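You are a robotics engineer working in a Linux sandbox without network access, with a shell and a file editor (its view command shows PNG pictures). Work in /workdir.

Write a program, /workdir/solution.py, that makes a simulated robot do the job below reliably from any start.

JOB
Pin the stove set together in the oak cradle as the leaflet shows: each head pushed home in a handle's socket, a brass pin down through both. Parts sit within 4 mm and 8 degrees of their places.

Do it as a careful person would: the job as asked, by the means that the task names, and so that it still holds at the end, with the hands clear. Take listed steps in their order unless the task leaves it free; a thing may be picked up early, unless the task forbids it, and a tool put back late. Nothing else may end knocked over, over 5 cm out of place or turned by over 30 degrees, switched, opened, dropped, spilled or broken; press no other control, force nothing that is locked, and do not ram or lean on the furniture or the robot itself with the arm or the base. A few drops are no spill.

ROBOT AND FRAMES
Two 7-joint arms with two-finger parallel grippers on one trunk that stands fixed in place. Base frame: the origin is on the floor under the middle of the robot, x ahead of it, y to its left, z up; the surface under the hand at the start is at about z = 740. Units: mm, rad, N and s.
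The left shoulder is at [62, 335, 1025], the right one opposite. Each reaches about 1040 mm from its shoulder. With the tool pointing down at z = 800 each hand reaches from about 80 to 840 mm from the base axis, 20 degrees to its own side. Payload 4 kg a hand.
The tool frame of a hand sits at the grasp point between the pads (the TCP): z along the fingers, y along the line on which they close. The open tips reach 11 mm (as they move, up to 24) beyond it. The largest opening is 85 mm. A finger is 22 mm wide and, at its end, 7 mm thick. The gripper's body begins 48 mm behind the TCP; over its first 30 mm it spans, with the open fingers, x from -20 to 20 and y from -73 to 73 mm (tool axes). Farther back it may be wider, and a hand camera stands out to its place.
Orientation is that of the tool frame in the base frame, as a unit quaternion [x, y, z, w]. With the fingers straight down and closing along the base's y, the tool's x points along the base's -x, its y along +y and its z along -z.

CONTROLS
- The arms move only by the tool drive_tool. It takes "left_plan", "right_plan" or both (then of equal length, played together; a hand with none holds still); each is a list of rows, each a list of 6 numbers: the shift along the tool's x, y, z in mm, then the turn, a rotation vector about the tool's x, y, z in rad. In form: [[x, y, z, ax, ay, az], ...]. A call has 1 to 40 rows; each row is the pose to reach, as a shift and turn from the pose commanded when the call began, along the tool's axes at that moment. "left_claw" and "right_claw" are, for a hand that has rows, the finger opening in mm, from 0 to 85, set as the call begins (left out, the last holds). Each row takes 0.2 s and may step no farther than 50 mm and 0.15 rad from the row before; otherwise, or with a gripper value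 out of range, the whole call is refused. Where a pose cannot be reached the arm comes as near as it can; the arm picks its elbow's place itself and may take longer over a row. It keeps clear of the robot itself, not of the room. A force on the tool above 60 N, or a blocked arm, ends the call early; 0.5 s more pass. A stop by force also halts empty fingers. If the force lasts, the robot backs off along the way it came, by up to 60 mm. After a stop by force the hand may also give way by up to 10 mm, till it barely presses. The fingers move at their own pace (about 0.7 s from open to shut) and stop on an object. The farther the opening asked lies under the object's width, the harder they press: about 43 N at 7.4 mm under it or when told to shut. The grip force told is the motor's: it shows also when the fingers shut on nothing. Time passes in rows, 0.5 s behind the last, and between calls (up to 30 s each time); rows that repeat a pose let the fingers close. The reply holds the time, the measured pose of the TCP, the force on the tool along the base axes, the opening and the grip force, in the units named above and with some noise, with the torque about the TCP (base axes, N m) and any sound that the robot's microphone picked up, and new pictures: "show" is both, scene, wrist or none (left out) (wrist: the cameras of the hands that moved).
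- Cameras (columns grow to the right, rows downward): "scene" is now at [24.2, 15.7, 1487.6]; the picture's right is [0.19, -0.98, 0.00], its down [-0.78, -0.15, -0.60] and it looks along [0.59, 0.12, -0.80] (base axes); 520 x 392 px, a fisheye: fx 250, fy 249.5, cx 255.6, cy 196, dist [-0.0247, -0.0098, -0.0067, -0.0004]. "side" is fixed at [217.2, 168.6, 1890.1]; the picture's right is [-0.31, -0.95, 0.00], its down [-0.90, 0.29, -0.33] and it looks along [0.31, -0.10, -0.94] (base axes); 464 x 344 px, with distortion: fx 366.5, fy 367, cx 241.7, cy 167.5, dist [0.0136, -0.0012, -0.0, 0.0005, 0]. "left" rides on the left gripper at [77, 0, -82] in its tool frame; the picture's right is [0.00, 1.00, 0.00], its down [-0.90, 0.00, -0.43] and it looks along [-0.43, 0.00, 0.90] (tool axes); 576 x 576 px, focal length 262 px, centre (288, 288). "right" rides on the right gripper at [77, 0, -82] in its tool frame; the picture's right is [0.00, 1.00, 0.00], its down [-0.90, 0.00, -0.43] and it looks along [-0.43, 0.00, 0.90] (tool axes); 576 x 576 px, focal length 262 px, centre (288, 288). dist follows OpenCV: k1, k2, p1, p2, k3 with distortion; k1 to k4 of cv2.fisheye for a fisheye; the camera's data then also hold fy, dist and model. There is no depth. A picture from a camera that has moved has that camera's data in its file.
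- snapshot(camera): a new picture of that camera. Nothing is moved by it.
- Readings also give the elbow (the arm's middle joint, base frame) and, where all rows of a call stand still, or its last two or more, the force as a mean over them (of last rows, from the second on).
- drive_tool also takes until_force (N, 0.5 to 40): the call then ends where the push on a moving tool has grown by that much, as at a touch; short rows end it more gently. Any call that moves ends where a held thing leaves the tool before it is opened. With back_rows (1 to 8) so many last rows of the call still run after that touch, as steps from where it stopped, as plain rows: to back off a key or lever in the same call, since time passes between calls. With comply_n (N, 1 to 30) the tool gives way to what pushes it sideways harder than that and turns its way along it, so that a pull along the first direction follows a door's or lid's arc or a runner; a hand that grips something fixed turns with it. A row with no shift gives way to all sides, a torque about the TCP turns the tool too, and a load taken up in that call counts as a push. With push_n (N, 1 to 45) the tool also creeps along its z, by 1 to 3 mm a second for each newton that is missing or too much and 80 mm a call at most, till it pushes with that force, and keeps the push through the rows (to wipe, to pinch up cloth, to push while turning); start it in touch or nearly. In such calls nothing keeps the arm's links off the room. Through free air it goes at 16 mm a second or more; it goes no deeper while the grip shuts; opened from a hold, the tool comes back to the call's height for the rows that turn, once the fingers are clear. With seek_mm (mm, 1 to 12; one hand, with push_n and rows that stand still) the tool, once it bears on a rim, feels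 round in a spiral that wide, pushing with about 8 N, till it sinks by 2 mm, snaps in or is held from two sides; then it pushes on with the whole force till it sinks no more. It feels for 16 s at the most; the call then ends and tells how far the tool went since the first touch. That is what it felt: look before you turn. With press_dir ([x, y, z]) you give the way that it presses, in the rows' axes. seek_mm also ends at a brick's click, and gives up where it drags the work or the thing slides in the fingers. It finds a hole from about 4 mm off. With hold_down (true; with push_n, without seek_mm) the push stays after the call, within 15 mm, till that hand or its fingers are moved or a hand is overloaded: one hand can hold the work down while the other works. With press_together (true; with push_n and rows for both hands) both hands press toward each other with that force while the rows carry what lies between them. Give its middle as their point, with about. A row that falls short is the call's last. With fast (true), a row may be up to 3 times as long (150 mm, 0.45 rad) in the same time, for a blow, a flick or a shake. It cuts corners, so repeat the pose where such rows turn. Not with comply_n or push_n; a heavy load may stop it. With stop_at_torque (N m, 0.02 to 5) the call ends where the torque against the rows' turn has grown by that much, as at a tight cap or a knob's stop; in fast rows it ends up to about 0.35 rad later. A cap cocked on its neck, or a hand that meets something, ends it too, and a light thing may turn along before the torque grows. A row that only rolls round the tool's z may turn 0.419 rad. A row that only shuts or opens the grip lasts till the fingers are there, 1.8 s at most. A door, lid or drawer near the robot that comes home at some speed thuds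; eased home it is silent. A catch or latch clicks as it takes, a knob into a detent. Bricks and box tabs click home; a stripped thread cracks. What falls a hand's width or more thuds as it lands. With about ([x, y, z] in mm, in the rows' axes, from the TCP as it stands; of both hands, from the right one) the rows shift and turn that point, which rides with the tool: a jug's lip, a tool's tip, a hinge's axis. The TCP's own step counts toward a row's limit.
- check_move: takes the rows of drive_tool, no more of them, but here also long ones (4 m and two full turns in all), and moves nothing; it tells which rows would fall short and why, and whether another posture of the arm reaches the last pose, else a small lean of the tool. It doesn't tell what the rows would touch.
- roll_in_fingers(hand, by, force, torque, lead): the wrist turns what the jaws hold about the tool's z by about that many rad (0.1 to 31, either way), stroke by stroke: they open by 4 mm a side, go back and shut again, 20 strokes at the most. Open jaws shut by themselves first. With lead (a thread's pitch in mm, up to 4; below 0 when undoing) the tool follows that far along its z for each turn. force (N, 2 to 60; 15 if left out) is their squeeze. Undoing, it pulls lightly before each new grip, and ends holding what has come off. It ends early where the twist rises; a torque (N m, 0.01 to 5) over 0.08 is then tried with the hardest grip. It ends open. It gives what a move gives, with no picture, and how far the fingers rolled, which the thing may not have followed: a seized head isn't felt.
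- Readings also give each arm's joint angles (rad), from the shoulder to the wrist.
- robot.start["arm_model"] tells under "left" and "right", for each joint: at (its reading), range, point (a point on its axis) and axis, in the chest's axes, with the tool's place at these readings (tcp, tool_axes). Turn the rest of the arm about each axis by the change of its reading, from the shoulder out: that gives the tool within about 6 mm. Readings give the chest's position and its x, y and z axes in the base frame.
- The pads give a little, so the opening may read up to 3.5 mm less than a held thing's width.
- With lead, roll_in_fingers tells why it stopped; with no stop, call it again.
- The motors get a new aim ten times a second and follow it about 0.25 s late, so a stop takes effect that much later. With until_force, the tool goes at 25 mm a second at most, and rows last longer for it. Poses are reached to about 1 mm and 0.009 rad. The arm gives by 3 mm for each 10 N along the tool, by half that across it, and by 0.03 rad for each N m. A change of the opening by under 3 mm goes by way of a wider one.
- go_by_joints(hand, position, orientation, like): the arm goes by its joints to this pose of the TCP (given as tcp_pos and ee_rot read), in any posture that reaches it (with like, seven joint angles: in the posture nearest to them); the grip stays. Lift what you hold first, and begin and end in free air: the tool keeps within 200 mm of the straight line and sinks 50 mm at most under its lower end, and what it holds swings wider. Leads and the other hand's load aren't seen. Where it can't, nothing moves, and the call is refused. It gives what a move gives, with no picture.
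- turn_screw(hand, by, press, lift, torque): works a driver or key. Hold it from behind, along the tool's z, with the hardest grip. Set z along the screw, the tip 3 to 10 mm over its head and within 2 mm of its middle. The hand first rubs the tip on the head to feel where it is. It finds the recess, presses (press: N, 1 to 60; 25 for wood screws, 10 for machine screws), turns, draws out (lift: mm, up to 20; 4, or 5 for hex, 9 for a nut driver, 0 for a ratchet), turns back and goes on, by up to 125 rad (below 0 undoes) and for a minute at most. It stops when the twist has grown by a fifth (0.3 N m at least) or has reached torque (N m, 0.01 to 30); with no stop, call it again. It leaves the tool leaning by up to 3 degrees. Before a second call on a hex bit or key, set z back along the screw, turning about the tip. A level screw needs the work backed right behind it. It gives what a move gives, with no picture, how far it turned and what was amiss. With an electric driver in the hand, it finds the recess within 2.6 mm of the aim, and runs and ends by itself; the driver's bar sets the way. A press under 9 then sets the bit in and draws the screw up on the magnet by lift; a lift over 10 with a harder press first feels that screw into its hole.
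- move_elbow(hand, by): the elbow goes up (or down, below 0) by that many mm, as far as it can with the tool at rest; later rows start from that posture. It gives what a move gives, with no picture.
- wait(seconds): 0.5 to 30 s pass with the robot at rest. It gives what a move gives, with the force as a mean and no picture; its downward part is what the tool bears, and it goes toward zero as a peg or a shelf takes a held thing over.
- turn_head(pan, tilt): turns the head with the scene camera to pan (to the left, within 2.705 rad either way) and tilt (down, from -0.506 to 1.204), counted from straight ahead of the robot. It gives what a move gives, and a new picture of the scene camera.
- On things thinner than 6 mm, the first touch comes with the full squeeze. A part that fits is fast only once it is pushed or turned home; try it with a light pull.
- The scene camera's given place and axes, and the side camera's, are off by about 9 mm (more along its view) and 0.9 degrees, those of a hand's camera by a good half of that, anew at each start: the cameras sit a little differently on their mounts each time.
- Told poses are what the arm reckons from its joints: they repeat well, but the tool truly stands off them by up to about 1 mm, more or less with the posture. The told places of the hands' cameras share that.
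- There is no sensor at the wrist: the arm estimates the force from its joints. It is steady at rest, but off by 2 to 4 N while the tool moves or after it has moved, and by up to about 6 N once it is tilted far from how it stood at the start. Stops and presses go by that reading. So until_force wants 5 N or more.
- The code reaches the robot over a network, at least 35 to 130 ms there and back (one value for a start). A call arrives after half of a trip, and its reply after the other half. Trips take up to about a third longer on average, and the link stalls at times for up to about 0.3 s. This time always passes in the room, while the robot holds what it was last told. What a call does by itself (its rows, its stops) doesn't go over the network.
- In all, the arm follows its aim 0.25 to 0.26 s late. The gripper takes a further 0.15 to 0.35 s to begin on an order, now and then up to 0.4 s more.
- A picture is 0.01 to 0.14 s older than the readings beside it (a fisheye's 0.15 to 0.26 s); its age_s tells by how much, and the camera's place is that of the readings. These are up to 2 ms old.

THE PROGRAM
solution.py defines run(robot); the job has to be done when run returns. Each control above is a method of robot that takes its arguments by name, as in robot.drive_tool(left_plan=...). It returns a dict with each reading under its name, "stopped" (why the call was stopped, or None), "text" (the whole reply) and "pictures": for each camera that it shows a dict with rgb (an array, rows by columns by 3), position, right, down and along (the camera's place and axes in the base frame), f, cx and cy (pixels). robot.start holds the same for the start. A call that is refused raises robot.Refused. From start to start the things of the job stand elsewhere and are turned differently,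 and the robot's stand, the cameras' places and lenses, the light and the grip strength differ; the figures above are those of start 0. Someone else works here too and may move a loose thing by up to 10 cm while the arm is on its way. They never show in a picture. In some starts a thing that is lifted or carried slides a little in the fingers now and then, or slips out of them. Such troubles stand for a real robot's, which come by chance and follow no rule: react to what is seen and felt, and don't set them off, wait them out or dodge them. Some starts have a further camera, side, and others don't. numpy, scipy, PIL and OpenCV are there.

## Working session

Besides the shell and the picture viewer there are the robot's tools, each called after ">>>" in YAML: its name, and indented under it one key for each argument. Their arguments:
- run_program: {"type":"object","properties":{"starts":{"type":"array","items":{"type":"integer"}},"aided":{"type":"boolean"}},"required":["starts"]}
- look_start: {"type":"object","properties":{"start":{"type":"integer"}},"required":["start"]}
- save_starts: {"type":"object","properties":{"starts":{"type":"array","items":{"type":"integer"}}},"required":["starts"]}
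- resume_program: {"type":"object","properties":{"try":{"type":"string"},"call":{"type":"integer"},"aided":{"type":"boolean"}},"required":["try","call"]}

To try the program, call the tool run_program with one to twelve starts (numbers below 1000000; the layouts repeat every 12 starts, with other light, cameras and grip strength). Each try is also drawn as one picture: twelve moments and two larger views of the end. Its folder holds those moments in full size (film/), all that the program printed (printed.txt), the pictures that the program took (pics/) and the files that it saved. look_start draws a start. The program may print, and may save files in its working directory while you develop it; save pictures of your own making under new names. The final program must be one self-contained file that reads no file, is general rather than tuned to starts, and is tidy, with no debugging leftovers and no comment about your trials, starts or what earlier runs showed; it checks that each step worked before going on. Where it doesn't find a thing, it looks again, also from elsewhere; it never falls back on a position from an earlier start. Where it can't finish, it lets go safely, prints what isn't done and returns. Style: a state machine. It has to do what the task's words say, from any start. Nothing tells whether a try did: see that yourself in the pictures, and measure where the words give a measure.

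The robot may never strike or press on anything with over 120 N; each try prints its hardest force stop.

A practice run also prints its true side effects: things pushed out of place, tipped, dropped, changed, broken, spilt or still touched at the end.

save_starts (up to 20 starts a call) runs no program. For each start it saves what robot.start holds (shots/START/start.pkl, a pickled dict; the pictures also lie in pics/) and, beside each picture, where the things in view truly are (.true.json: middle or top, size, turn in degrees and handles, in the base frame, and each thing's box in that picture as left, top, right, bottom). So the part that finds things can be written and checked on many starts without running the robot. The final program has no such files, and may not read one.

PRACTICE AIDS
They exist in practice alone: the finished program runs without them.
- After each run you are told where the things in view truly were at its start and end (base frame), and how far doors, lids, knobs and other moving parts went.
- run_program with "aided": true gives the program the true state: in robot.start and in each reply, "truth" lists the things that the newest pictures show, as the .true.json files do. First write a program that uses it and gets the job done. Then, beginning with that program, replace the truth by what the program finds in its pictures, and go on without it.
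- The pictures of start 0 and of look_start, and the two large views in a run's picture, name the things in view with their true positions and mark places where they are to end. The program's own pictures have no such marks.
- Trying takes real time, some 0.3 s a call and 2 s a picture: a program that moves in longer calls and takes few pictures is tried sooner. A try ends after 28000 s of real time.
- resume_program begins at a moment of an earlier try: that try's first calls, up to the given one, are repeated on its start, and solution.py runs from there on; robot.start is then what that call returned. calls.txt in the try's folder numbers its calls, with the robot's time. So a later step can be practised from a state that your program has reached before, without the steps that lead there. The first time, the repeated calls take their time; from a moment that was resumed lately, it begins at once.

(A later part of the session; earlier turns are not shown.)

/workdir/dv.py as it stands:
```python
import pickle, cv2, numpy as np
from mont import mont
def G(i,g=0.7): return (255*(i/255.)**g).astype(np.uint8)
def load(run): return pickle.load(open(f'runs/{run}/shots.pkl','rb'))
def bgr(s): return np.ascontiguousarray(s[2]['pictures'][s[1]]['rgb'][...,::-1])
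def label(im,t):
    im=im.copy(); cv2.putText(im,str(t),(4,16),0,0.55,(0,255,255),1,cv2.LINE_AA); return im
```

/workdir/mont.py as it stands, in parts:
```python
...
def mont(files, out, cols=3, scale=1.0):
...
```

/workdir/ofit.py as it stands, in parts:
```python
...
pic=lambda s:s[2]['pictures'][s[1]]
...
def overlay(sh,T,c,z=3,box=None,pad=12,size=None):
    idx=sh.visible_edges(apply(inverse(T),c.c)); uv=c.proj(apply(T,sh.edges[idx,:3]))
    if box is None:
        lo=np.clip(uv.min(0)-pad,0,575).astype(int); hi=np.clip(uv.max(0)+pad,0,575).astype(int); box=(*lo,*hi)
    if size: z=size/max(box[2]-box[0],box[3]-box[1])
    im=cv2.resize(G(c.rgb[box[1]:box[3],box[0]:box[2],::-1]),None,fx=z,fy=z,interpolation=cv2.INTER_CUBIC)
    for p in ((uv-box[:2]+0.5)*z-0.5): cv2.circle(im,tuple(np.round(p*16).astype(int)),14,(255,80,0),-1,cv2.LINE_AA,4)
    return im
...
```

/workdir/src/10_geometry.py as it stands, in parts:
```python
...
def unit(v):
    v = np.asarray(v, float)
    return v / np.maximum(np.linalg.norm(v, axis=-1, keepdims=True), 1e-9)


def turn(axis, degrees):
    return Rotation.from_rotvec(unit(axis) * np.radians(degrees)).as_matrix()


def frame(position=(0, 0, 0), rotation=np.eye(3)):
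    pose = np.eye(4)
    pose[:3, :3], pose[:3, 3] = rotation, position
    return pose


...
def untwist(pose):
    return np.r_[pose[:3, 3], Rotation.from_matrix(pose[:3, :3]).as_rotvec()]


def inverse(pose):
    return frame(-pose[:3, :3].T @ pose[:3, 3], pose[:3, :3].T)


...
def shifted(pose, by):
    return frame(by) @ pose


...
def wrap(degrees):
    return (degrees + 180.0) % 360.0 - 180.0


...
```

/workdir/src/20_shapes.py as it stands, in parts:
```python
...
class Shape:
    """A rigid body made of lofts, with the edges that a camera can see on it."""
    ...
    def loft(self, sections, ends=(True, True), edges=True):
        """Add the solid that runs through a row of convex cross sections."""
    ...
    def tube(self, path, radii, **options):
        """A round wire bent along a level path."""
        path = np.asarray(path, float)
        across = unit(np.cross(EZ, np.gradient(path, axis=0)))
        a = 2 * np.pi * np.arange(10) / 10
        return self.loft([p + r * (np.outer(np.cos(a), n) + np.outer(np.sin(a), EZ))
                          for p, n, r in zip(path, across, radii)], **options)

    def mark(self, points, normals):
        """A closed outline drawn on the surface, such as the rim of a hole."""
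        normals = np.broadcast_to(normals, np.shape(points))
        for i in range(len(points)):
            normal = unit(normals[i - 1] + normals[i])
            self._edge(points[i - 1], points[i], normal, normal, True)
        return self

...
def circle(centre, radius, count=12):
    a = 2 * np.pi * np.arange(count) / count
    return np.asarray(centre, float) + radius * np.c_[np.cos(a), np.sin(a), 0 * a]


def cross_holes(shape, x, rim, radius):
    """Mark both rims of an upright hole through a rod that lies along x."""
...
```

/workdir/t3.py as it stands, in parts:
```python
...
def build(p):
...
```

View /workdir/v/a.png

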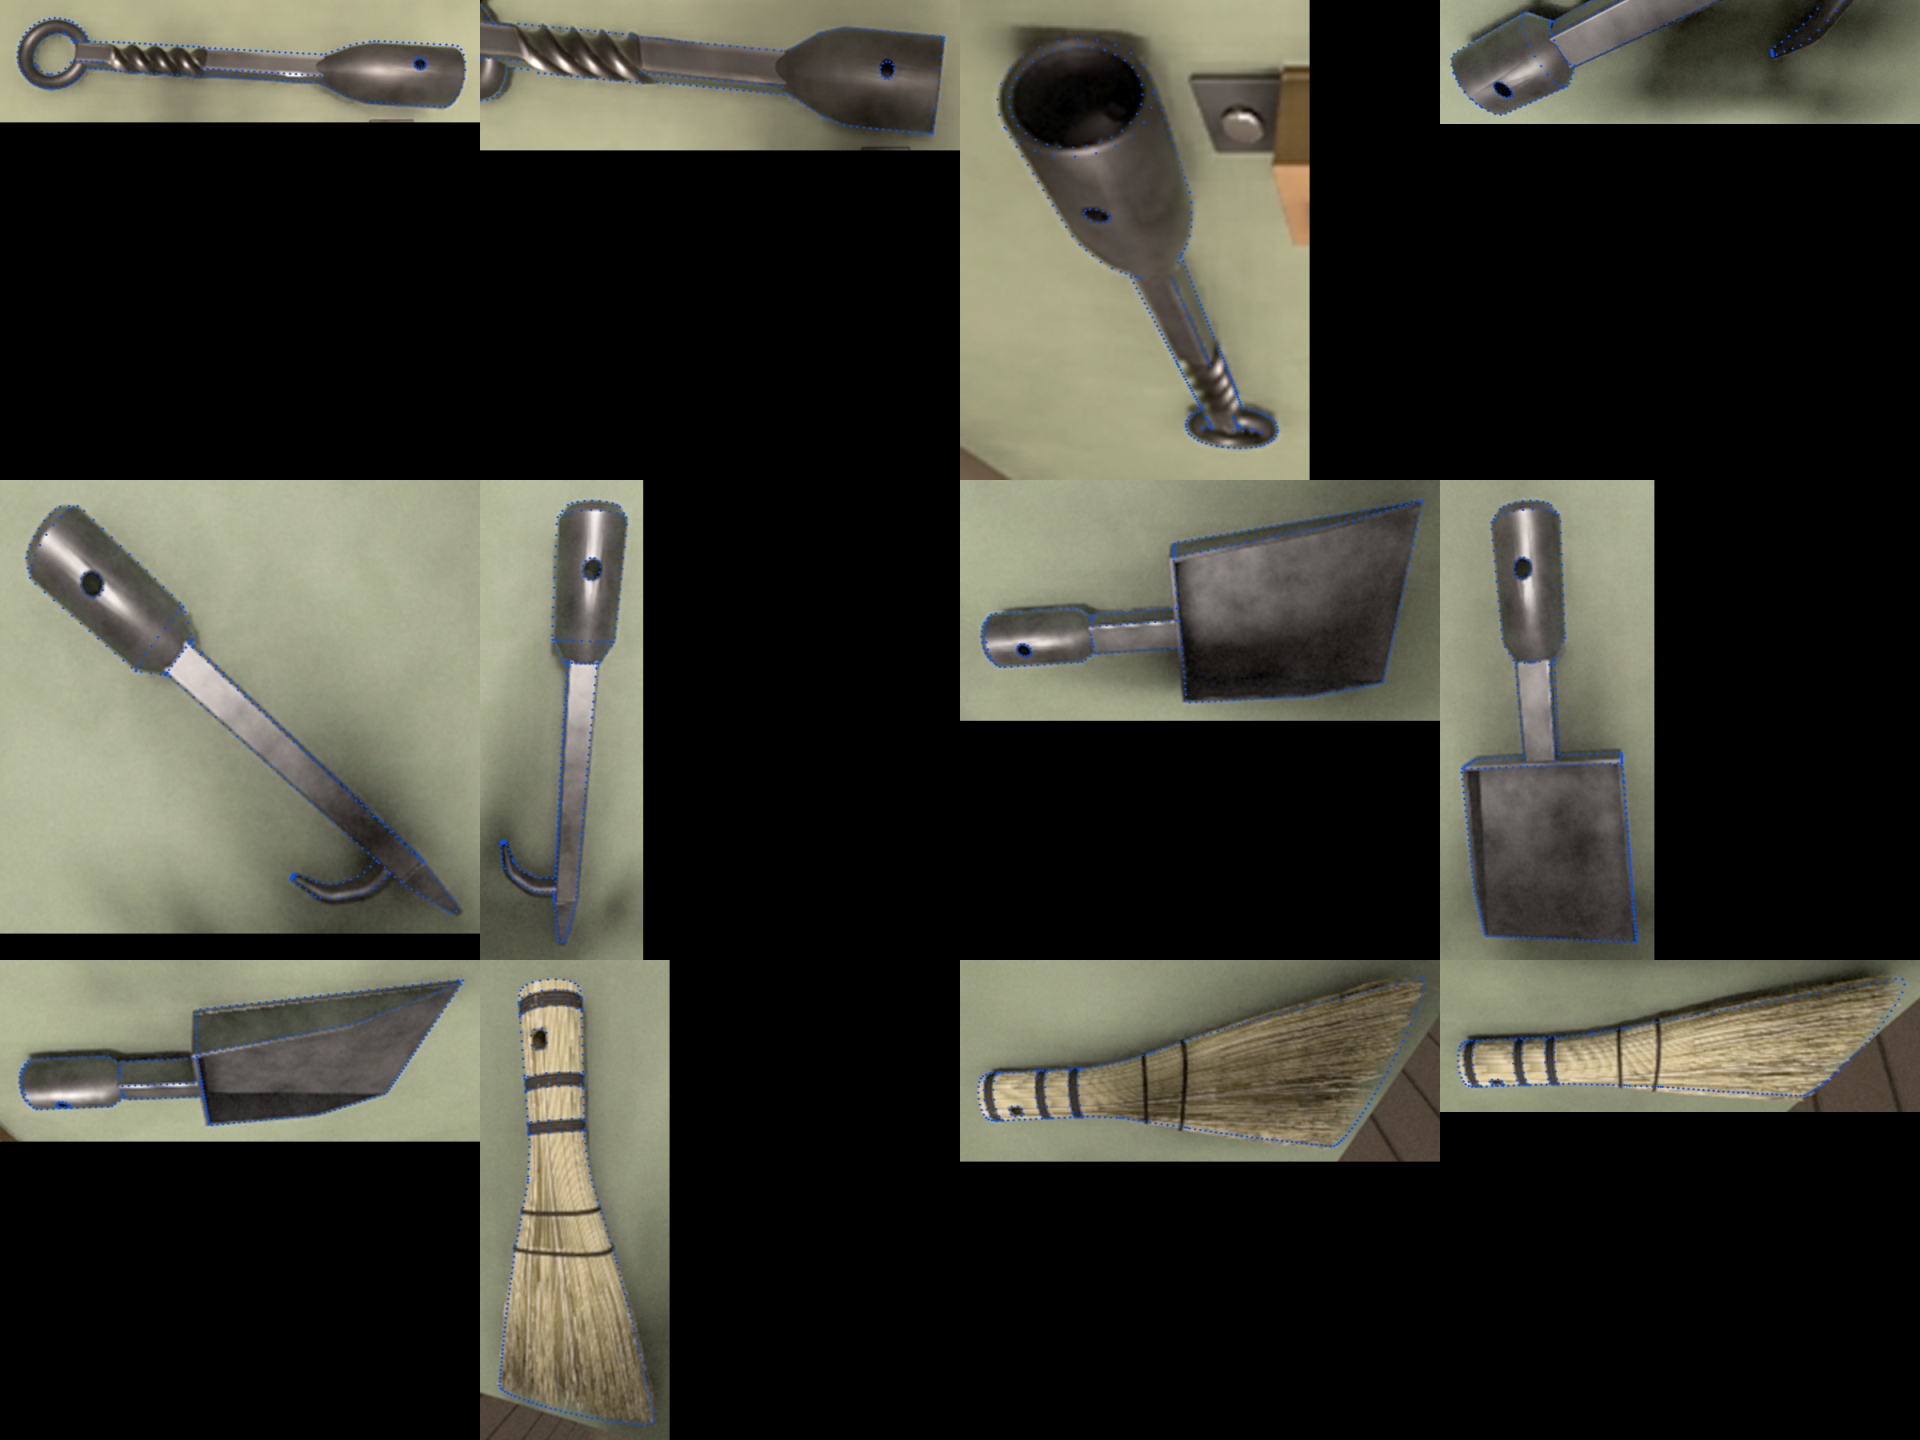

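```bash
cd /workdir; cat > t6.py <<'E'
from ofit import *
import json
S=load('003_start0'); S2=load('002_start0')
cp=json.load(open('cradle.json'))
def cam(s): k=s[1][0].upper(); return Cam(pic(s),np.array([cp[k+str(j)] for j in range(7)])*[1,1,1,.001,.001,.001,.001])
def tool(s):
    c=Cam(pic(s)); M=frame((77,0,-82),np.array([[0,1,0],[-.9023,0,-.4312],[-.4312,0,.9023]]).T); return frame(c.c,c.R)@inverse(M)
def pad(w,tip):
    s=Shape(2)
    for g in (1,-1): s.box((-11,11),sorted((g*w/2,g*(w/2+7))),(tip-37.5,tip))
    return s
if __name__=='__main__':
    ims=[]
    for i,tip in ((28,11),(30,21),(32,24),(5,24)):
        s=S[i]; ims.append(overlay(pad(s[2]['reading'][s[1]+'_grip_width'],tip),tool(s),cam(s),box=(90,270,490,576),z=1.5))
    for s,b in ((S[47],(230,150,430,303)),(S[45],(200,60,400,213))):
        ims.append(cv2.resize(G(bgr(s)[b[1]:b[3],b[0]:b[2]]),None,fx=3,fy=3,interpolation=cv2.INTER_CUBIC))
    mont(ims,'v/a.png',3)
E
python3 t6.py
```

```text
(no output)
```

View /workdir/v/a.png

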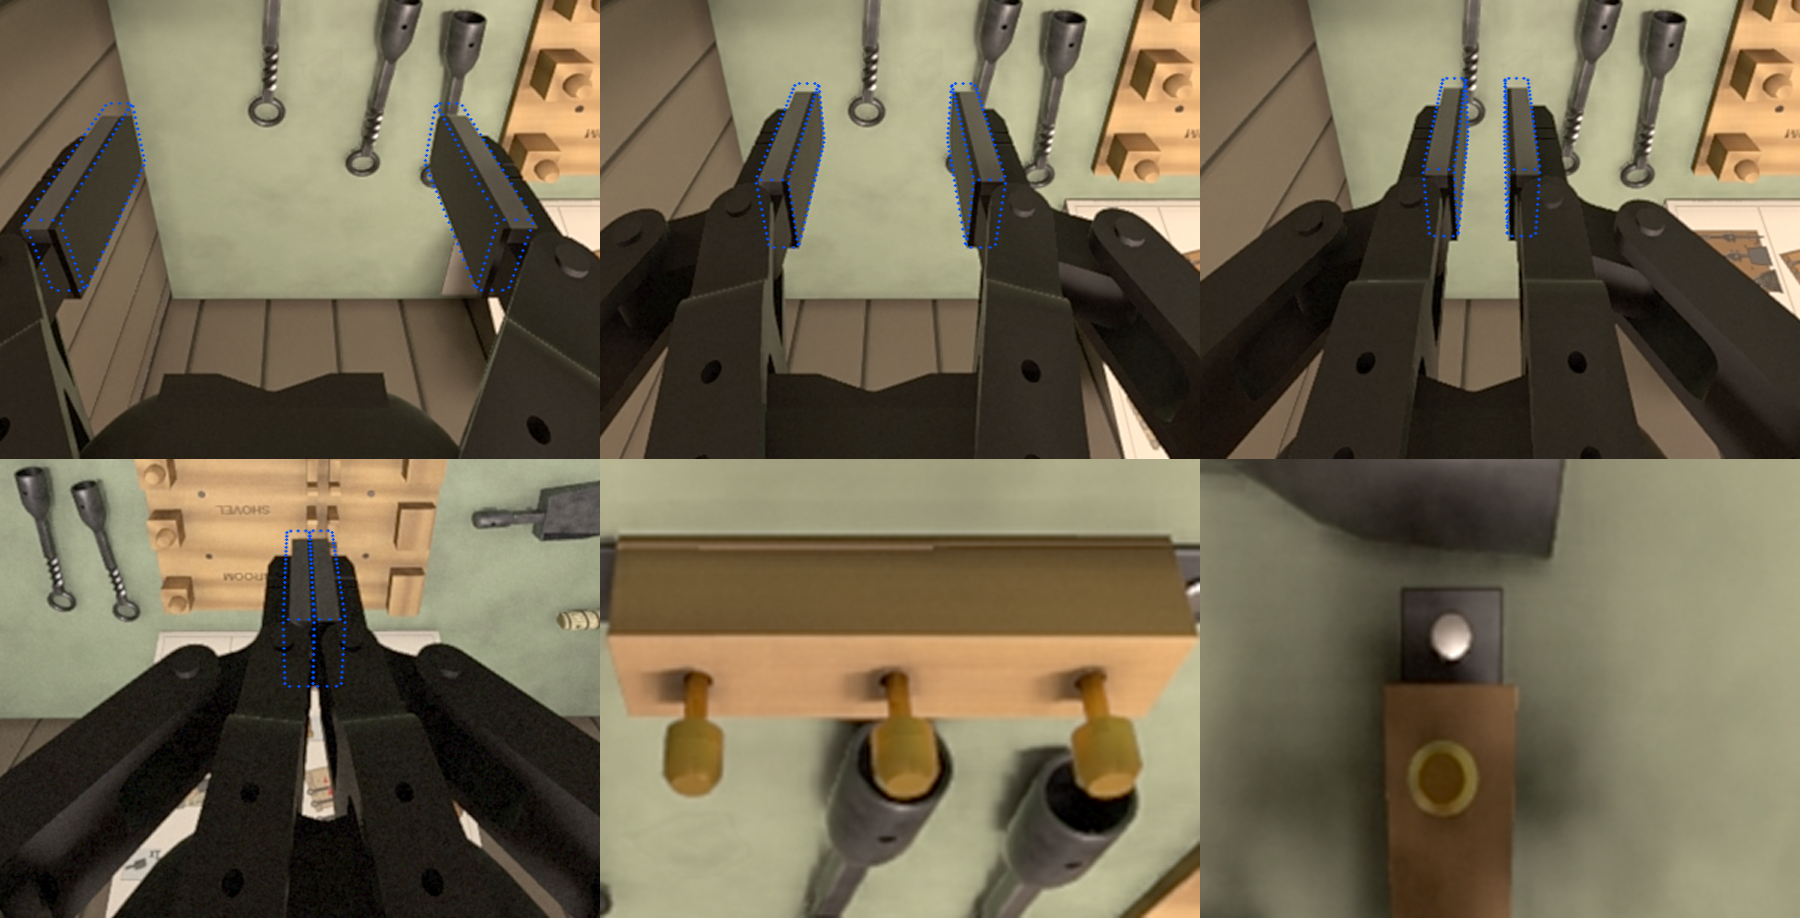

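```bash
cd /workdir; cat > t7.py <<'E'
from t6 import *
C={k:v for k,v in cp.items() if k[0] in 'LR'}
allm=lambda uv:(uv[:,1]<570)&(uv[:,0]>3)&(uv[:,0]<572)
for i in (28,29,30,31,32,0,1,2,3,4):
    s=S[i]; w=s[2]['reading'][s[1]+'_grip_width']; T=tool(s)
    def b(p):
        sh=Shape(2)
        for g in (1,-1): sh.box((-p['hw'],p['hw']),sorted((g*(w/2+p['dw'])+p['y'],g*(w/2+p['dw']+p['th'])+p['y'])),(p['tip']-p['len'],p['tip']))
        return sh,T
    p=dict(C,hw=11,dw=0,th=6.5,y=0,tip=np.interp(w,[0,24,40,60,85],[21,20,18.5,15,8]),len=37.5)
    print(s[1],w,end=' '); fit(b,p,['dw','th','y','tip','len'],[s],(3,2,2,1.5),mask=allm,prior=dict(len=0.5))
UP=frame(rotation=turn(EY,-90))
def pins(p):
    s=Shape(2)
    s.box((p['x0'],p['x1']),(p['y0'],p['y1']),(740,p['z']))
    for k in range(3): s.rod([(p['z']-5,p['r']),(p['h0'],p['r']),(p['h0']+0.05,p['r0']),(p['h1'],p['rh']),(p['h2'],p['rh']),(p['h3'],p['r3'])],frame((p['px%d'%k],p['py%d'%k],0))@UP,sides=16,ends=(0,1))
    return s,np.eye(4)
p=dict(C,x0=499,x1=525,y0=-334,y1=-206,z=768,r=2.4,h0=781,r0=4.5,h1=783,rh=6.5,h2=795,h3=797,r3=4.5,px0=513,px1=512,px2=512,py0=-314,py1=-269,py2=-226)
sh=[S[i] for i in (42,44,45,46,47,48)]+[S2[24]]
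p,c=fit(pins,p,[k for k in p if k not in C],sh,(5,4,3,3,2,2,1.5),prior={k:1.5 for k in p})
m,T=pins(p); mont([overlay(m,T,c[k],size=500) for k in (2,4,6)],'v/a.png',3)
E
python3 t7.py
```

```text
right 85.1 med|e| 0.20 inl 0.72 dw=0.01 th=6.53 y=0.24 tip=8.32 len=38.29
right 60.5 med|e| 0.19 inl 0.71 dw=-0.14 th=6.53 y=0.22 tip=14.87 len=37.84
right 40.3 med|e| 0.14 inl 0.69 dw=-0.05 th=6.58 y=0.17 tip=18.65 len=37.77
right 24.0 med|e| 0.11 inl 0.80 dw=0.17 th=6.54 y=0.17 tip=21.97 len=37.38
right 12.2 med|e| 0.17 inl 0.75 dw=0.10 th=6.52 y=0.18 tip=22.21 len=37.42
left 85.1 med|e| 0.22 inl 0.82 dw=0.14 th=6.55 y=0.09 tip=9.31 len=37.98
left 60.5 med|e| 0.17 inl 0.79 dw=-0.04 th=6.54 y=0.12 tip=15.38 len=37.40
left 40.3 med|e| 0.17 inl 0.81 dw=0.11 th=6.51 y=0.11 tip=18.24 len=37.52
left 24.3 med|e| 0.27 inl 0.78 dw=0.10 th=6.52 y=0.14 tip=19.85 len=37.38
left 12.5 med|e| 0.24 inl 0.78 dw=-0.00 th=6.53 y=0.11 tip=20.18 len=37.42
med|e| 0.32 inl 0.95 x0=498.06 x1=525.45 y0=-332.47 y1=-208.19 z=770.21 r=2.63 h0=781.51 r0=2.77 h1=784.46 rh=6.47 h2=794.63 h3=797.72 r3=4.63 px0=512.90 px1=512.07 px2=511.81 py0=-314.70 py1=-269.46 py2=-226.17
```

View /workdir/v/a.png

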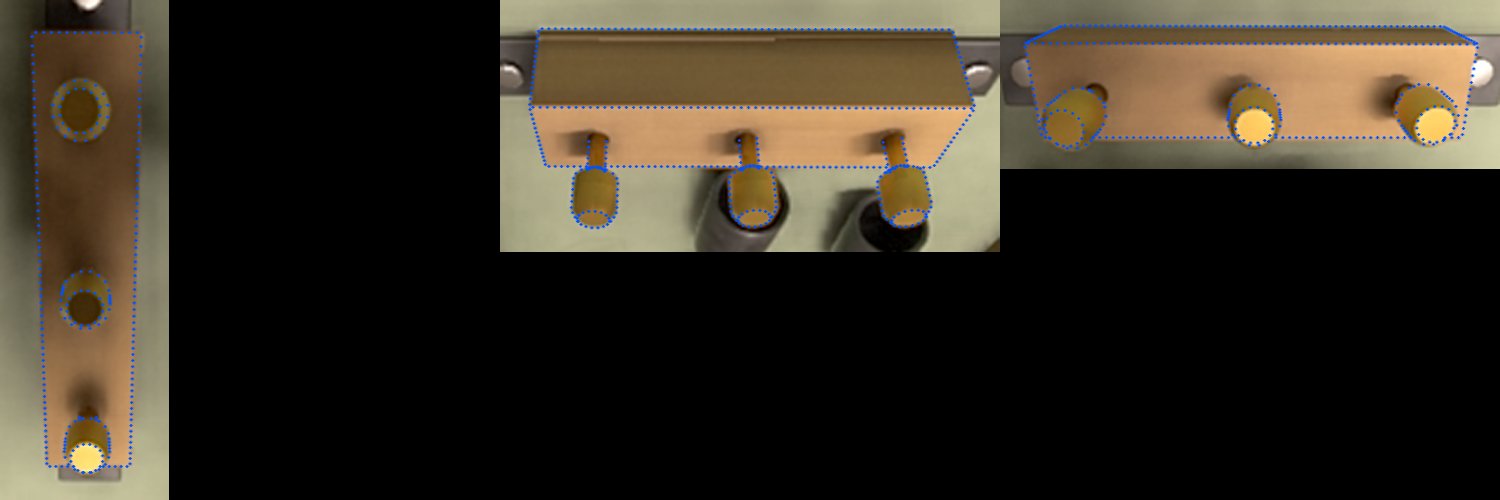

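```bash
cd /workdir
cat > src/30_models.py <<'E'
# ---------------------------------------------------------------- the things
# A part's frame sits in its pin hole, x toward the end that is joined, z up.
# The cradle's frame sits on the table under the middle lane's pin, y toward the heads.

LANE_X = {"broom": 104.4, "shovel": 0.0, "poker": -83.1}
AXIS_HEIGHT = 46.0
SOCKET_RADIUS = 15.5
MOUTH_X = 20.4
RING_X = -190.0
PLUG_END = 18.2
PIN_LENGTH = 53.0
PIN_HEAD = 15.0
UPRIGHT = frame(rotation=turn(EY, -90))


def make_cradle():
    s = Shape(4.0).box((-113, 147), (-219, 146), (0, 11.9))
    rests = {"broom": (34, 33.7), "shovel": (29.9, 33.8), "poker": (15.8, 40.0)}
    for lane, x in LANE_X.items():
        s.box((x - 20.8, x + 20.8), (-211.5, -176.7), (11.9, 41.8))
        s.rod([(41.8, 11.4), (49.4, 11.4), (56.6, 7.1)], frame((x, -189.7, 0)) @ UPRIGHT, sides=16)
        for ys in ((-18.9, -7.1), (7.1, 18.9)):
            s.box((x - 16.8, x + 16.8), ys, (11.9, 30.5), ends=(False, False))
            post = ((16.8, 11.9), (25.4, 11.9), (25.4, 51.7), (20.6, 51.7), (16.8, 46.5))
            for side in (1, -1):
                s.loft([[(x + side * a, y, z) for a, z in post] for y in ys])
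        half, top = rests[lane]
        rest = ((95.2, 11.9), (139.2, 11.9), (139.2, top - 3.7), (131.6, top), (95.2, top))
        s.loft([[(a, y, z) for y, z in rest] for a in (x - half, x + half)])
    for x in (-40.8, 52.1):
        for y in (-149.3, 61.0):
            s.mark(circle((x, y, 12.9), 4.8), EZ)
    return s


def make_handle():
    s = Shape().rod([(MOUTH_X, 15.6), (-18.3, 15.6), (-28.2, 13.6), (-43, 7.2)], ends=(True, False))
    for xs in ((-107, -43), (-176, -157)):
        s.box(xs, (-5.8, 5.8), (-5.8, 5.8), ends=(False, False))
    s.rod([(-157, 7.8), (-107, 7.8)], sides=12, ends=(False, False))
    s.tube(circle((RING_X, 0, 0), 16.5, 16)[1:], [4.0] * 15, ends=(False, False))
    s.mark(circle((0, 0, MOUTH_X), 13.4, 16)[:, [2, 0, 1]], EX)
    cross_holes(s, 0, circle((0, 0, 0), 2.9), 15.6)
    return s


def make_plug():
    s = Shape().rod([(PLUG_END, 9.4), (15.4, 12), (-21.3, 12), (-28.8, 7.3)])
    cross_holes(s, 0, circle((0, 0, 0), 3.1), 12)
    return s


def make_poker():
    s = make_plug()
    s.loft([[(x, -w, -w), (x, w, -w), (x, w, w), (x, -w, w)]
            for x, w in ((-28.8, 5.5), (-141.6, 5.5), (-170, 1.8))], ends=(False, True))
    hook = [(-133.5, 5, 0), (-133.5, 15.4, 0), (-128.7, 24.5, 0), (-121.2, 30, 0), (-109.6, 32.2, 0)]
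    return s.tube(hook, [3.5, 3.6, 3.2, 2.8, 1.3], ends=(False, True))


def make_shovel():
    s = make_plug().box((-67.1, -28.8), (-6.5, 6.5), (-6.5, 6.5), ends=(False, False))
    return s.loft([[(x, -w, -11.7), (x, w, -11.7), (x, w, z), (x, -w, z)]
                   for x, w, z in ((-67.1, 33.4, 9.7), (-129, 38.8, 2.6), (-166.7, 42.1, -10.5))])


def make_broom():
    s = Shape().rod([(17.2, 11.2), (14.9, 12), (-35, 12), (-50, 14.4, 12), (-67, 20.1, 12),
                     (-86, 26.8, 11), (-125, 37.8, 10.4), (-173, 49, 9.8)])
    rim = 3.1 * np.array([(1, 1, 0), (1, 0, 0), (1, -1, 0), (0, -1, 0),
                          (-1, -1, 0), (-1, 0, 0), (-1, 1, 0), (0, 1, 0)])
    cross_holes(s, 0, rim, 12)
    band = circle((0, 0, 0), 12.3, 16)[:, [2, 0, 1]]
    for x in (13.8, 9.4, -11.2, -15.6, -27.2, -31.6):
        s.mark(band + x * EX, unit(band))
    return s


def make_pin():
    """The pin's frame sits in the middle of its head, x toward the point."""
    return Shape(2.0).rod([(-7.5, 4.6), (-4.8, 6.5), (5.5, 6.5), (7.5, 4.6), (7.55, 2.5),
                           (40.0, 2.5), (45.5, 0.8)], sides=16)


def finger_reach(opening):
    """How far the pads' ends stand beyond the TCP."""
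    return np.interp(opening, [0, 12, 24, 40, 60, 85], [21.0, 20.8, 20.2, 18.4, 15.0, 8.7])


def make_pads(opening):
    s, tip = Shape(2.0), finger_reach(opening)
    for side in (1, -1):
        s.box((-11, 11), sorted((side * opening / 2, side * (opening / 2 + 6.5))), (tip - 37.5, tip))
    return s


E
cat > src/50_arm.py <<'E'
# ---------------------------------------------------------------- the arms

TOOL_DOWN = np.diag([-1.0, 1.0, -1.0])
CAMERA_IN_TOOL = frame((77, 0, -82), turn(EY, -25.55) @ turn(EZ, 90))


def tool_rotation(yaw, lean=0.0, toward=0.0):
    """Fingers down and turned by yaw, then leaning their tips toward a compass direction."""
    return turn(turn(EZ, toward) @ EY, -lean) @ turn(EZ, yaw) @ TOOL_DOWN


class Kinematics:
    """The arm as shoulder, elbow and wrist, with the elbow kept high."""

    def __init__(self, model, chest):
        points, axes = np.array(model["point"], float), unit(model["axis"])
        tcp, tool = np.array(model["tcp"], float), np.array(model["tool_axes"], float).T
        for j, angle in enumerate(model["at"]):
            back = Rotation.from_rotvec(-axes[j] * angle).as_matrix()
            points[j + 1:] = (points[j + 1:] - points[j]) @ back.T + points[j]
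            axes[j + 1:] = axes[j + 1:] @ back.T
            tcp, tool = back @ (tcp - points[j]) + points[j], back @ tool
        self.signs = np.sign(axes.sum(axis=1))
        self.tool = tool
        self.shoulder = np.r_[points[0, :2], points[1, 2]] + chest
        self.lengths = np.diff([points[1, 2], points[3, 2], points[5, 2], tcp[2]])
        self.limits = np.array(model["range"], float)
        self.inward = -np.sign(self.shoulder[1])

    def wrist(self, pose):
        return pose[:3, 3] - self.lengths[2] * pose[:3, 2]

    def slack(self, pose):
        """How many mm the arm could still stretch at this pose."""
        return self.lengths[:2].sum() - np.linalg.norm(self.wrist(pose) - self.shoulder)

    def forward(self, joints):
        """The tool's pose and the elbow's place."""
        rotation, places = np.eye(3), [self.shoulder]
        for j, angle in enumerate(np.degrees(joints) * self.signs):
            rotation = rotation @ turn(EY if j % 2 else EZ, angle)
            if j % 2:
                places.append(places[-1] + self.lengths[j // 2] * rotation[:, 2])
        return frame(places[3], rotation @ self.tool), places[1]

    def posture(self, pose, swivels=(0, 12, -8, 25, 40)):
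        """Joint angles that reach the pose with some room to spare, or None."""
        upper, fore = self.lengths[:2]
        line = self.wrist(pose) - self.shoulder
        span = np.linalg.norm(line)
        if not abs(upper - fore) + 100 < span < upper + fore - 6:
            return None
        ahead = line / span
        along = (upper ** 2 - fore ** 2 + span ** 2) / (2 * span)
        up = unit(EZ - ahead[2] * ahead)
        for swivel in np.radians(swivels):
            side = np.cos(swivel) * up + np.sin(swivel) * self.inward * np.cross(up, ahead)
            elbow = along * ahead + np.sqrt(upper ** 2 - along ** 2) * side
            rotation, angles = np.eye(3), []
            for limb in (elbow / upper, (line - elbow) / fore, pose[:3, 2]):
                local = limb @ rotation
                a, b = np.arctan2(local[1], local[0]), np.arccos(np.clip(local[2], -1, 1))
                ca, sa, cb, sb = np.cos(a), np.sin(a), np.cos(b), np.sin(b)
                rotation = rotation @ [[ca * cb, -sa, ca * sb], [sa * cb, ca, sa * sb], [-sb, 0, cb]]
                angles += [a, b]
            rest = rotation.T @ pose[:3, :3] @ self.tool.T
            joints = np.r_[angles, np.arctan2(rest[1, 0], rest[0, 0])] * self.signs
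            room = np.minimum(joints - self.limits[:, 0], self.limits[:, 1] - joints)
            if room.min() > 0.08 and joints[5] > 0.3 and abs(joints[4]) < 1.7:
                return joints
        return None


def between(a, b, share, extra_turn=0.0):
    """A pose on the way from a to b: a straight line, a turn about the vertical and a tilt."""
    change = b[:3, :3] @ a[:3, :3].T
    quat = Rotation.from_matrix(change).as_quat()
    yaw = wrap(np.degrees(2 * np.arctan2(quat[2], quat[3])))
    tilt = Rotation.from_matrix(turn(EZ, -yaw) @ change).as_rotvec()
    rotation = turn(EZ, (yaw + extra_turn) * share) @ Rotation.from_rotvec(tilt * share).as_matrix()
    return frame(a[:3, 3] + share * (b[:3, 3] - a[:3, 3]), rotation @ a[:3, :3])


def way(a, b, step, angle_step, extra_turn=0.0):
    """Poses from a to b that start and end gently, at most so many mm and degrees apart."""
    piece = gap(a, between(a, b, 0.05, extra_turn))
    needed = 20 * max(piece[0] / step, piece[1] / angle_step)
    count = int(np.ceil(needed)) + (2 if needed > 2 else 0) or 1
    steps = np.minimum(np.minimum(np.arange(count), np.arange(count)[::-1]) + 1.0, 3)
    if needed <= 2:
        steps[:] = 1
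    return [between(a, b, share, extra_turn) for share in np.cumsum(steps) / steps.sum()]


class Arm:
    """One arm with its hand: moves in the base frame and keeps the latest readings."""

    def __init__(self, robot, side):
        self.robot, self.side = robot, side
        self.reading = robot.start
        self.kinematics = Kinematics(robot.start["arm_model"][side], robot.start["chest position"])
        self.aim = self.pose
        self.mount = CAMERA_IN_TOOL.copy()

    def read(self, name):
        return np.array(self.reading[f"{self.side}_{name}"], float)

    @property
    def pose(self):
        return frame(self.read("tcp_pos"), Rotation.from_quat(self.read("ee_rot")).as_matrix())

    @property
    def opening(self):
        return float(self.read("grip_width"))

    @property
    def force(self):
        steady = f"{self.side}_mean force" in self.reading
        return self.read("mean force" if steady else "ft_force")

    def rows(self, poses):
        back = inverse(self.aim)
        return [untwist(back @ pose).round(5).tolist() for pose in poses]

    def follow(self, poses, opening=None, **options):
        """Run through the poses; returns why the hand stopped short, or None."""
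        while poses:
            turned = np.cumsum([gap(a, b)[1] for a, b in zip([self.aim] + poses, poses[:40])])
            count = int(np.sum(turned < 175))
            batch, poses = poses[:count], poses[count:]
            call = {f"{self.side}_plan": self.rows(batch), **options}
            if opening is not None:
                call[f"{self.side}_claw"], opening = float(opening), None
            self.reading = self.robot.drive_tool(**call)
            distance, angle = gap(self.pose, batch[-1])
            if self.reading["stopped"] or distance > 12 or angle > 5:
                self.aim = self.pose
                return self.reading["stopped"] or "fell short"
            self.aim = batch[-1]
        return None

    def move(self, pose, step=40.0, angle_step=7.5, rest=1, **options):
        return self.follow(way(self.aim, pose, step, angle_step) + [pose] * rest, **options)

    def grip(self, opening):
        return self.follow([self.aim] * 3, opening)

    def swing(self, pose, joints):
        """Go by the joints; returns why the hand stopped short, or None."""
        self.reading = self.robot.go_by_joints(
            hand=self.side, position=pose[:3, 3].tolist(), like=np.asarray(joints).tolist(),
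            orientation=Rotation.from_matrix(pose[:3, :3]).as_quat().tolist())
        self.aim = self.pose if self.reading["stopped"] else pose
        return self.reading["stopped"]


E
cat > dev_tail.py <<'E'

# ---- development logging
import pickle as _pk
class Logged:
    def __init__(s,r): s._r=r; s.start=r.start; s.log=[]; s.n=0
    def __getattr__(s,k):
        f=getattr(s._r,k)
        if k=='Refused' or not callable(f): return f
        def call(**a):
            s.n+=1; r=f(**a); s.log.append((s.n,k,a,r)); return r
        return call
E
cat > exp_common.py <<'E'
def st(a,tag):
    r=a.reading; e=untwist(inverse(a.aim)@a.pose)
    print('#%d %-10s %s p%s err %s %.1fdeg F%s w%.1f g%.0f j%s el%s %s'%(a.robot.n,tag,a.side[0],a.pose[:3,3].round(1).tolist(),(a.pose[:3,3]-a.aim[:3,3]).round(1).tolist(),np.degrees(np.linalg.norm(e[3:])),a.force.round(1).tolist(),a.opening,a.read('grasp_force'),a.read('joint angles').round(1).tolist(),a.read('elbow').round().astype(int).tolist(),r['stopped'] or ''),r['text'].split('head pan')[-1].split('\n')[1:] or '')
def jgo(a,pose):
    q=a.kinematics.posture(pose)
    if q is None: print('NO POSTURE',a.kinematics.slack(pose)); raise SystemExit
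    a.swing(pose,q)
def snap(a): return a.robot.snapshot(camera=a.side)
def grasp(x,depth,pitch=0,roll=0,flip=1,width=12):
    """tool pose in the part's frame"""
    R=turn(EX,roll)@turn(EY,-pitch)@turn(EZ,180 if flip>0 else 0)@TOOL_DOWN
    return frame(np.array([x,0,0])-R[:,2]*(finger_reach(width)-depth),R)
def truth(r,name): return [(t['centre'],t['yaw'],t['tilt']) for t in r.get('truth',[]) if name in t['name']]
E
cat > e1.py <<'E'
def run(robot):
    robot=Logged(robot)
    try: exp(robot)
    finally: _pk.dump(robot.log,open('log.pkl','wb'))
def exp(robot):
    L,R=Arm(robot,'left'),Arm(robot,'right'); C=frame((638.1,88.9,740))
    jgo(L,frame((450,380,950),tool_rotation(90))); st(L,'park')
    # finger tips against the table
    jgo(R,frame((420,-150,800),tool_rotation(180))); R.grip(12); st(R,'above')
    R.move(shifted(R.aim,(0,0,-28))); st(R,'near')
    R.move(shifted(R.aim,(0,0,-20)),step=1.5,until_force=6); st(R,'touch'); R.follow([R.aim]*3); st(R,'still'); R.move(shifted(R.aim,(0,0,30))); st(R,'up')
    R.move(shifted(R.aim,(0,0,80)))
    H=[(604,-382,-5),(677,-272,-6),(696,-196,2)]
    for (x,y,yaw),lane,pitch,roll in zip(H,('broom','shovel','poker'),(5,10,0),(12,0,0)):
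        P=frame((x,y,751),turn(EZ,yaw+180)@turn(EY,-3.3))@frame((95,0,0))
        g=grasp(-80,7,pitch,0,-1); T=P@g
        jgo(R,shifted(T,(0,0,90))); R.grip(36); st(R,'hover'); snap(R)
        R.move(shifted(T,(0,0,0)),step=15); st(R,'down'); snap(R)
        R.grip(0); st(R,'shut'); snap(R)
        R.move(shifted(T,(0,0,90)),step=20); R.grip(0); st(R,'lift'); snap(R)
        seat=C@frame((LANE_X[lane],0,46),turn(EZ,90)@turn(EX,-roll)); D=seat@g
        R.move(shifted(D,(0,0,45)),step=30); st(R,'over %.0f'%R.kinematics.slack(R.aim)); snap(R)
        R.move(shifted(D,(0,0,15)),step=10); st(R,'lower'); snap(R)
        R.move(shifted(D,(0,0,-4)),step=2,until_force=7); st(R,'seat %.1f'%D[2,3]); snap(R)
        R.grip(30); st(R,'open'); snap(R)
        R.move(shifted(R.aim,(-30,0,70))); st(R,'away'); print(truth(snap(R),'handle'))
E
cat > build.sh <<'E'
#!/bin/bash
# build.sh [extra files]: concatenates src/*.py (+ extras) into solution.py
cd /workdir; cat src/*.py "$@" > solution.py; python3 -m py_compile solution.py
E
chmod +x build.sh; ./build.sh dev_tail.py exp_common.py e1.py; python3 - <<'E'
exec(open('/workdir/solution.py').read())
import pickle
s=pickle.load(open('/workdir/shots/0/start.pkl','rb'))
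class R: start=s
for h in ('left','right'):
    a=Arm(R,h); k=a.kinematics; print(k.shoulder,k.lengths,k.signs); T,e=k.forward(a.read('joint angles')); print(gap(T,a.pose),e)
    P=frame((600,0,800),tool_rotation(100,15,20)); q=k.posture(P,(20,)); print(q.round(2),gap(k.forward(q)[0],P),k.forward(q)[1])
print(CAMERA_IN_TOOL.round(3))
print((frame(rotation=turn(EZ,90)@turn(EX,-12))@grasp(-80,7,5,0,-1)).round(2))
print([np.round(gap(a,b),1) for a,b in zip(*(lambda w:(w,w[1:]))(way(P,shifted(P,(200,0,0)),40,7.5)))])
E
```

```text
[  60.   330.1 1024.9] [420.73487527 314.39439739 309.50024082] [-1.  1.  1.  1.  1.  1.  1.]
(np.float64(4.099650805352148), np.float64(0.10848766293795346)) [ 217.66242156  263.44139731 1409.23972834]
[ 0.87  0.95  0.43  1.29 -0.18  0.81  0.87] (np.float64(2.8421709430404007e-13), np.float64(0.004823975042980683)) [ 279.45896612   68.48650652 1270.6925497 ]
[  60.  -329.9 1024.9] [420.73897442 314.34825896 309.50019397] [ 1.  1. -1.  1. -1.  1. -1.]
(np.float64(10.746123173203753), np.float64(0.09134075559969394)) [ 223.68403544 -236.83168524 1401.15404971]
[ 0.82  0.89  0.45  1.43 -0.48  0.66 -1.62] (np.float64(2.31335954426011e-13), np.float64(0.004496796693188109)) [ 282.35118052  -89.64032733 1289.20385318]
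[[  0.     -0.902  -0.431  77.   ]
 [  1.      0.      0.      0.   ]
 [  0.     -0.431   0.902 -82.   ]
 [  0.      0.      0.      1.   ]]
[[ 2.000e-02 -9.800e-01  2.100e-01 -2.860e+00]
 [-1.000e+00  0.000e+00  9.000e-02 -8.120e+01]
 [-9.000e-02 -2.100e-01 -9.700e-01  1.345e+01]
 [ 0.000e+00  0.000e+00  0.000e+00  1.000e+00]]
[array([26.7,  0. ]), array([40.,  0.]), array([40.,  0.]), array([40.,  0.]), array([26.7,  0. ]), array([13.3,  0. ])]
```

```bash
cd /workdir && ls && cat build.sh && wc -l src/*.py
```

```text
__pycache__
build.sh
cal0.npy
cradle.json
dev_tail.py
dv.py
e1.py
exp_common.py
geo.py
lib0.py
mont.py
ofit.py
parts.json
pics
runs
shots
solution.py
src
start0
t1.py
t2.py
t3.py
t4.py
t5.py
t6.py
t7.py
v
#!/bin/bash
# build.sh [extra files]: concatenates src/*.py (+ extras) into solution.py
cd /workdir; cat src/*.py "$@" > solution.py; python3 -m py_compile solution.py
    5 src/00_head.py
   59 src/10_geometry.py
  115 src/20_shapes.py
   96 src/30_models.py
  156 src/50_arm.py
  431 total
```

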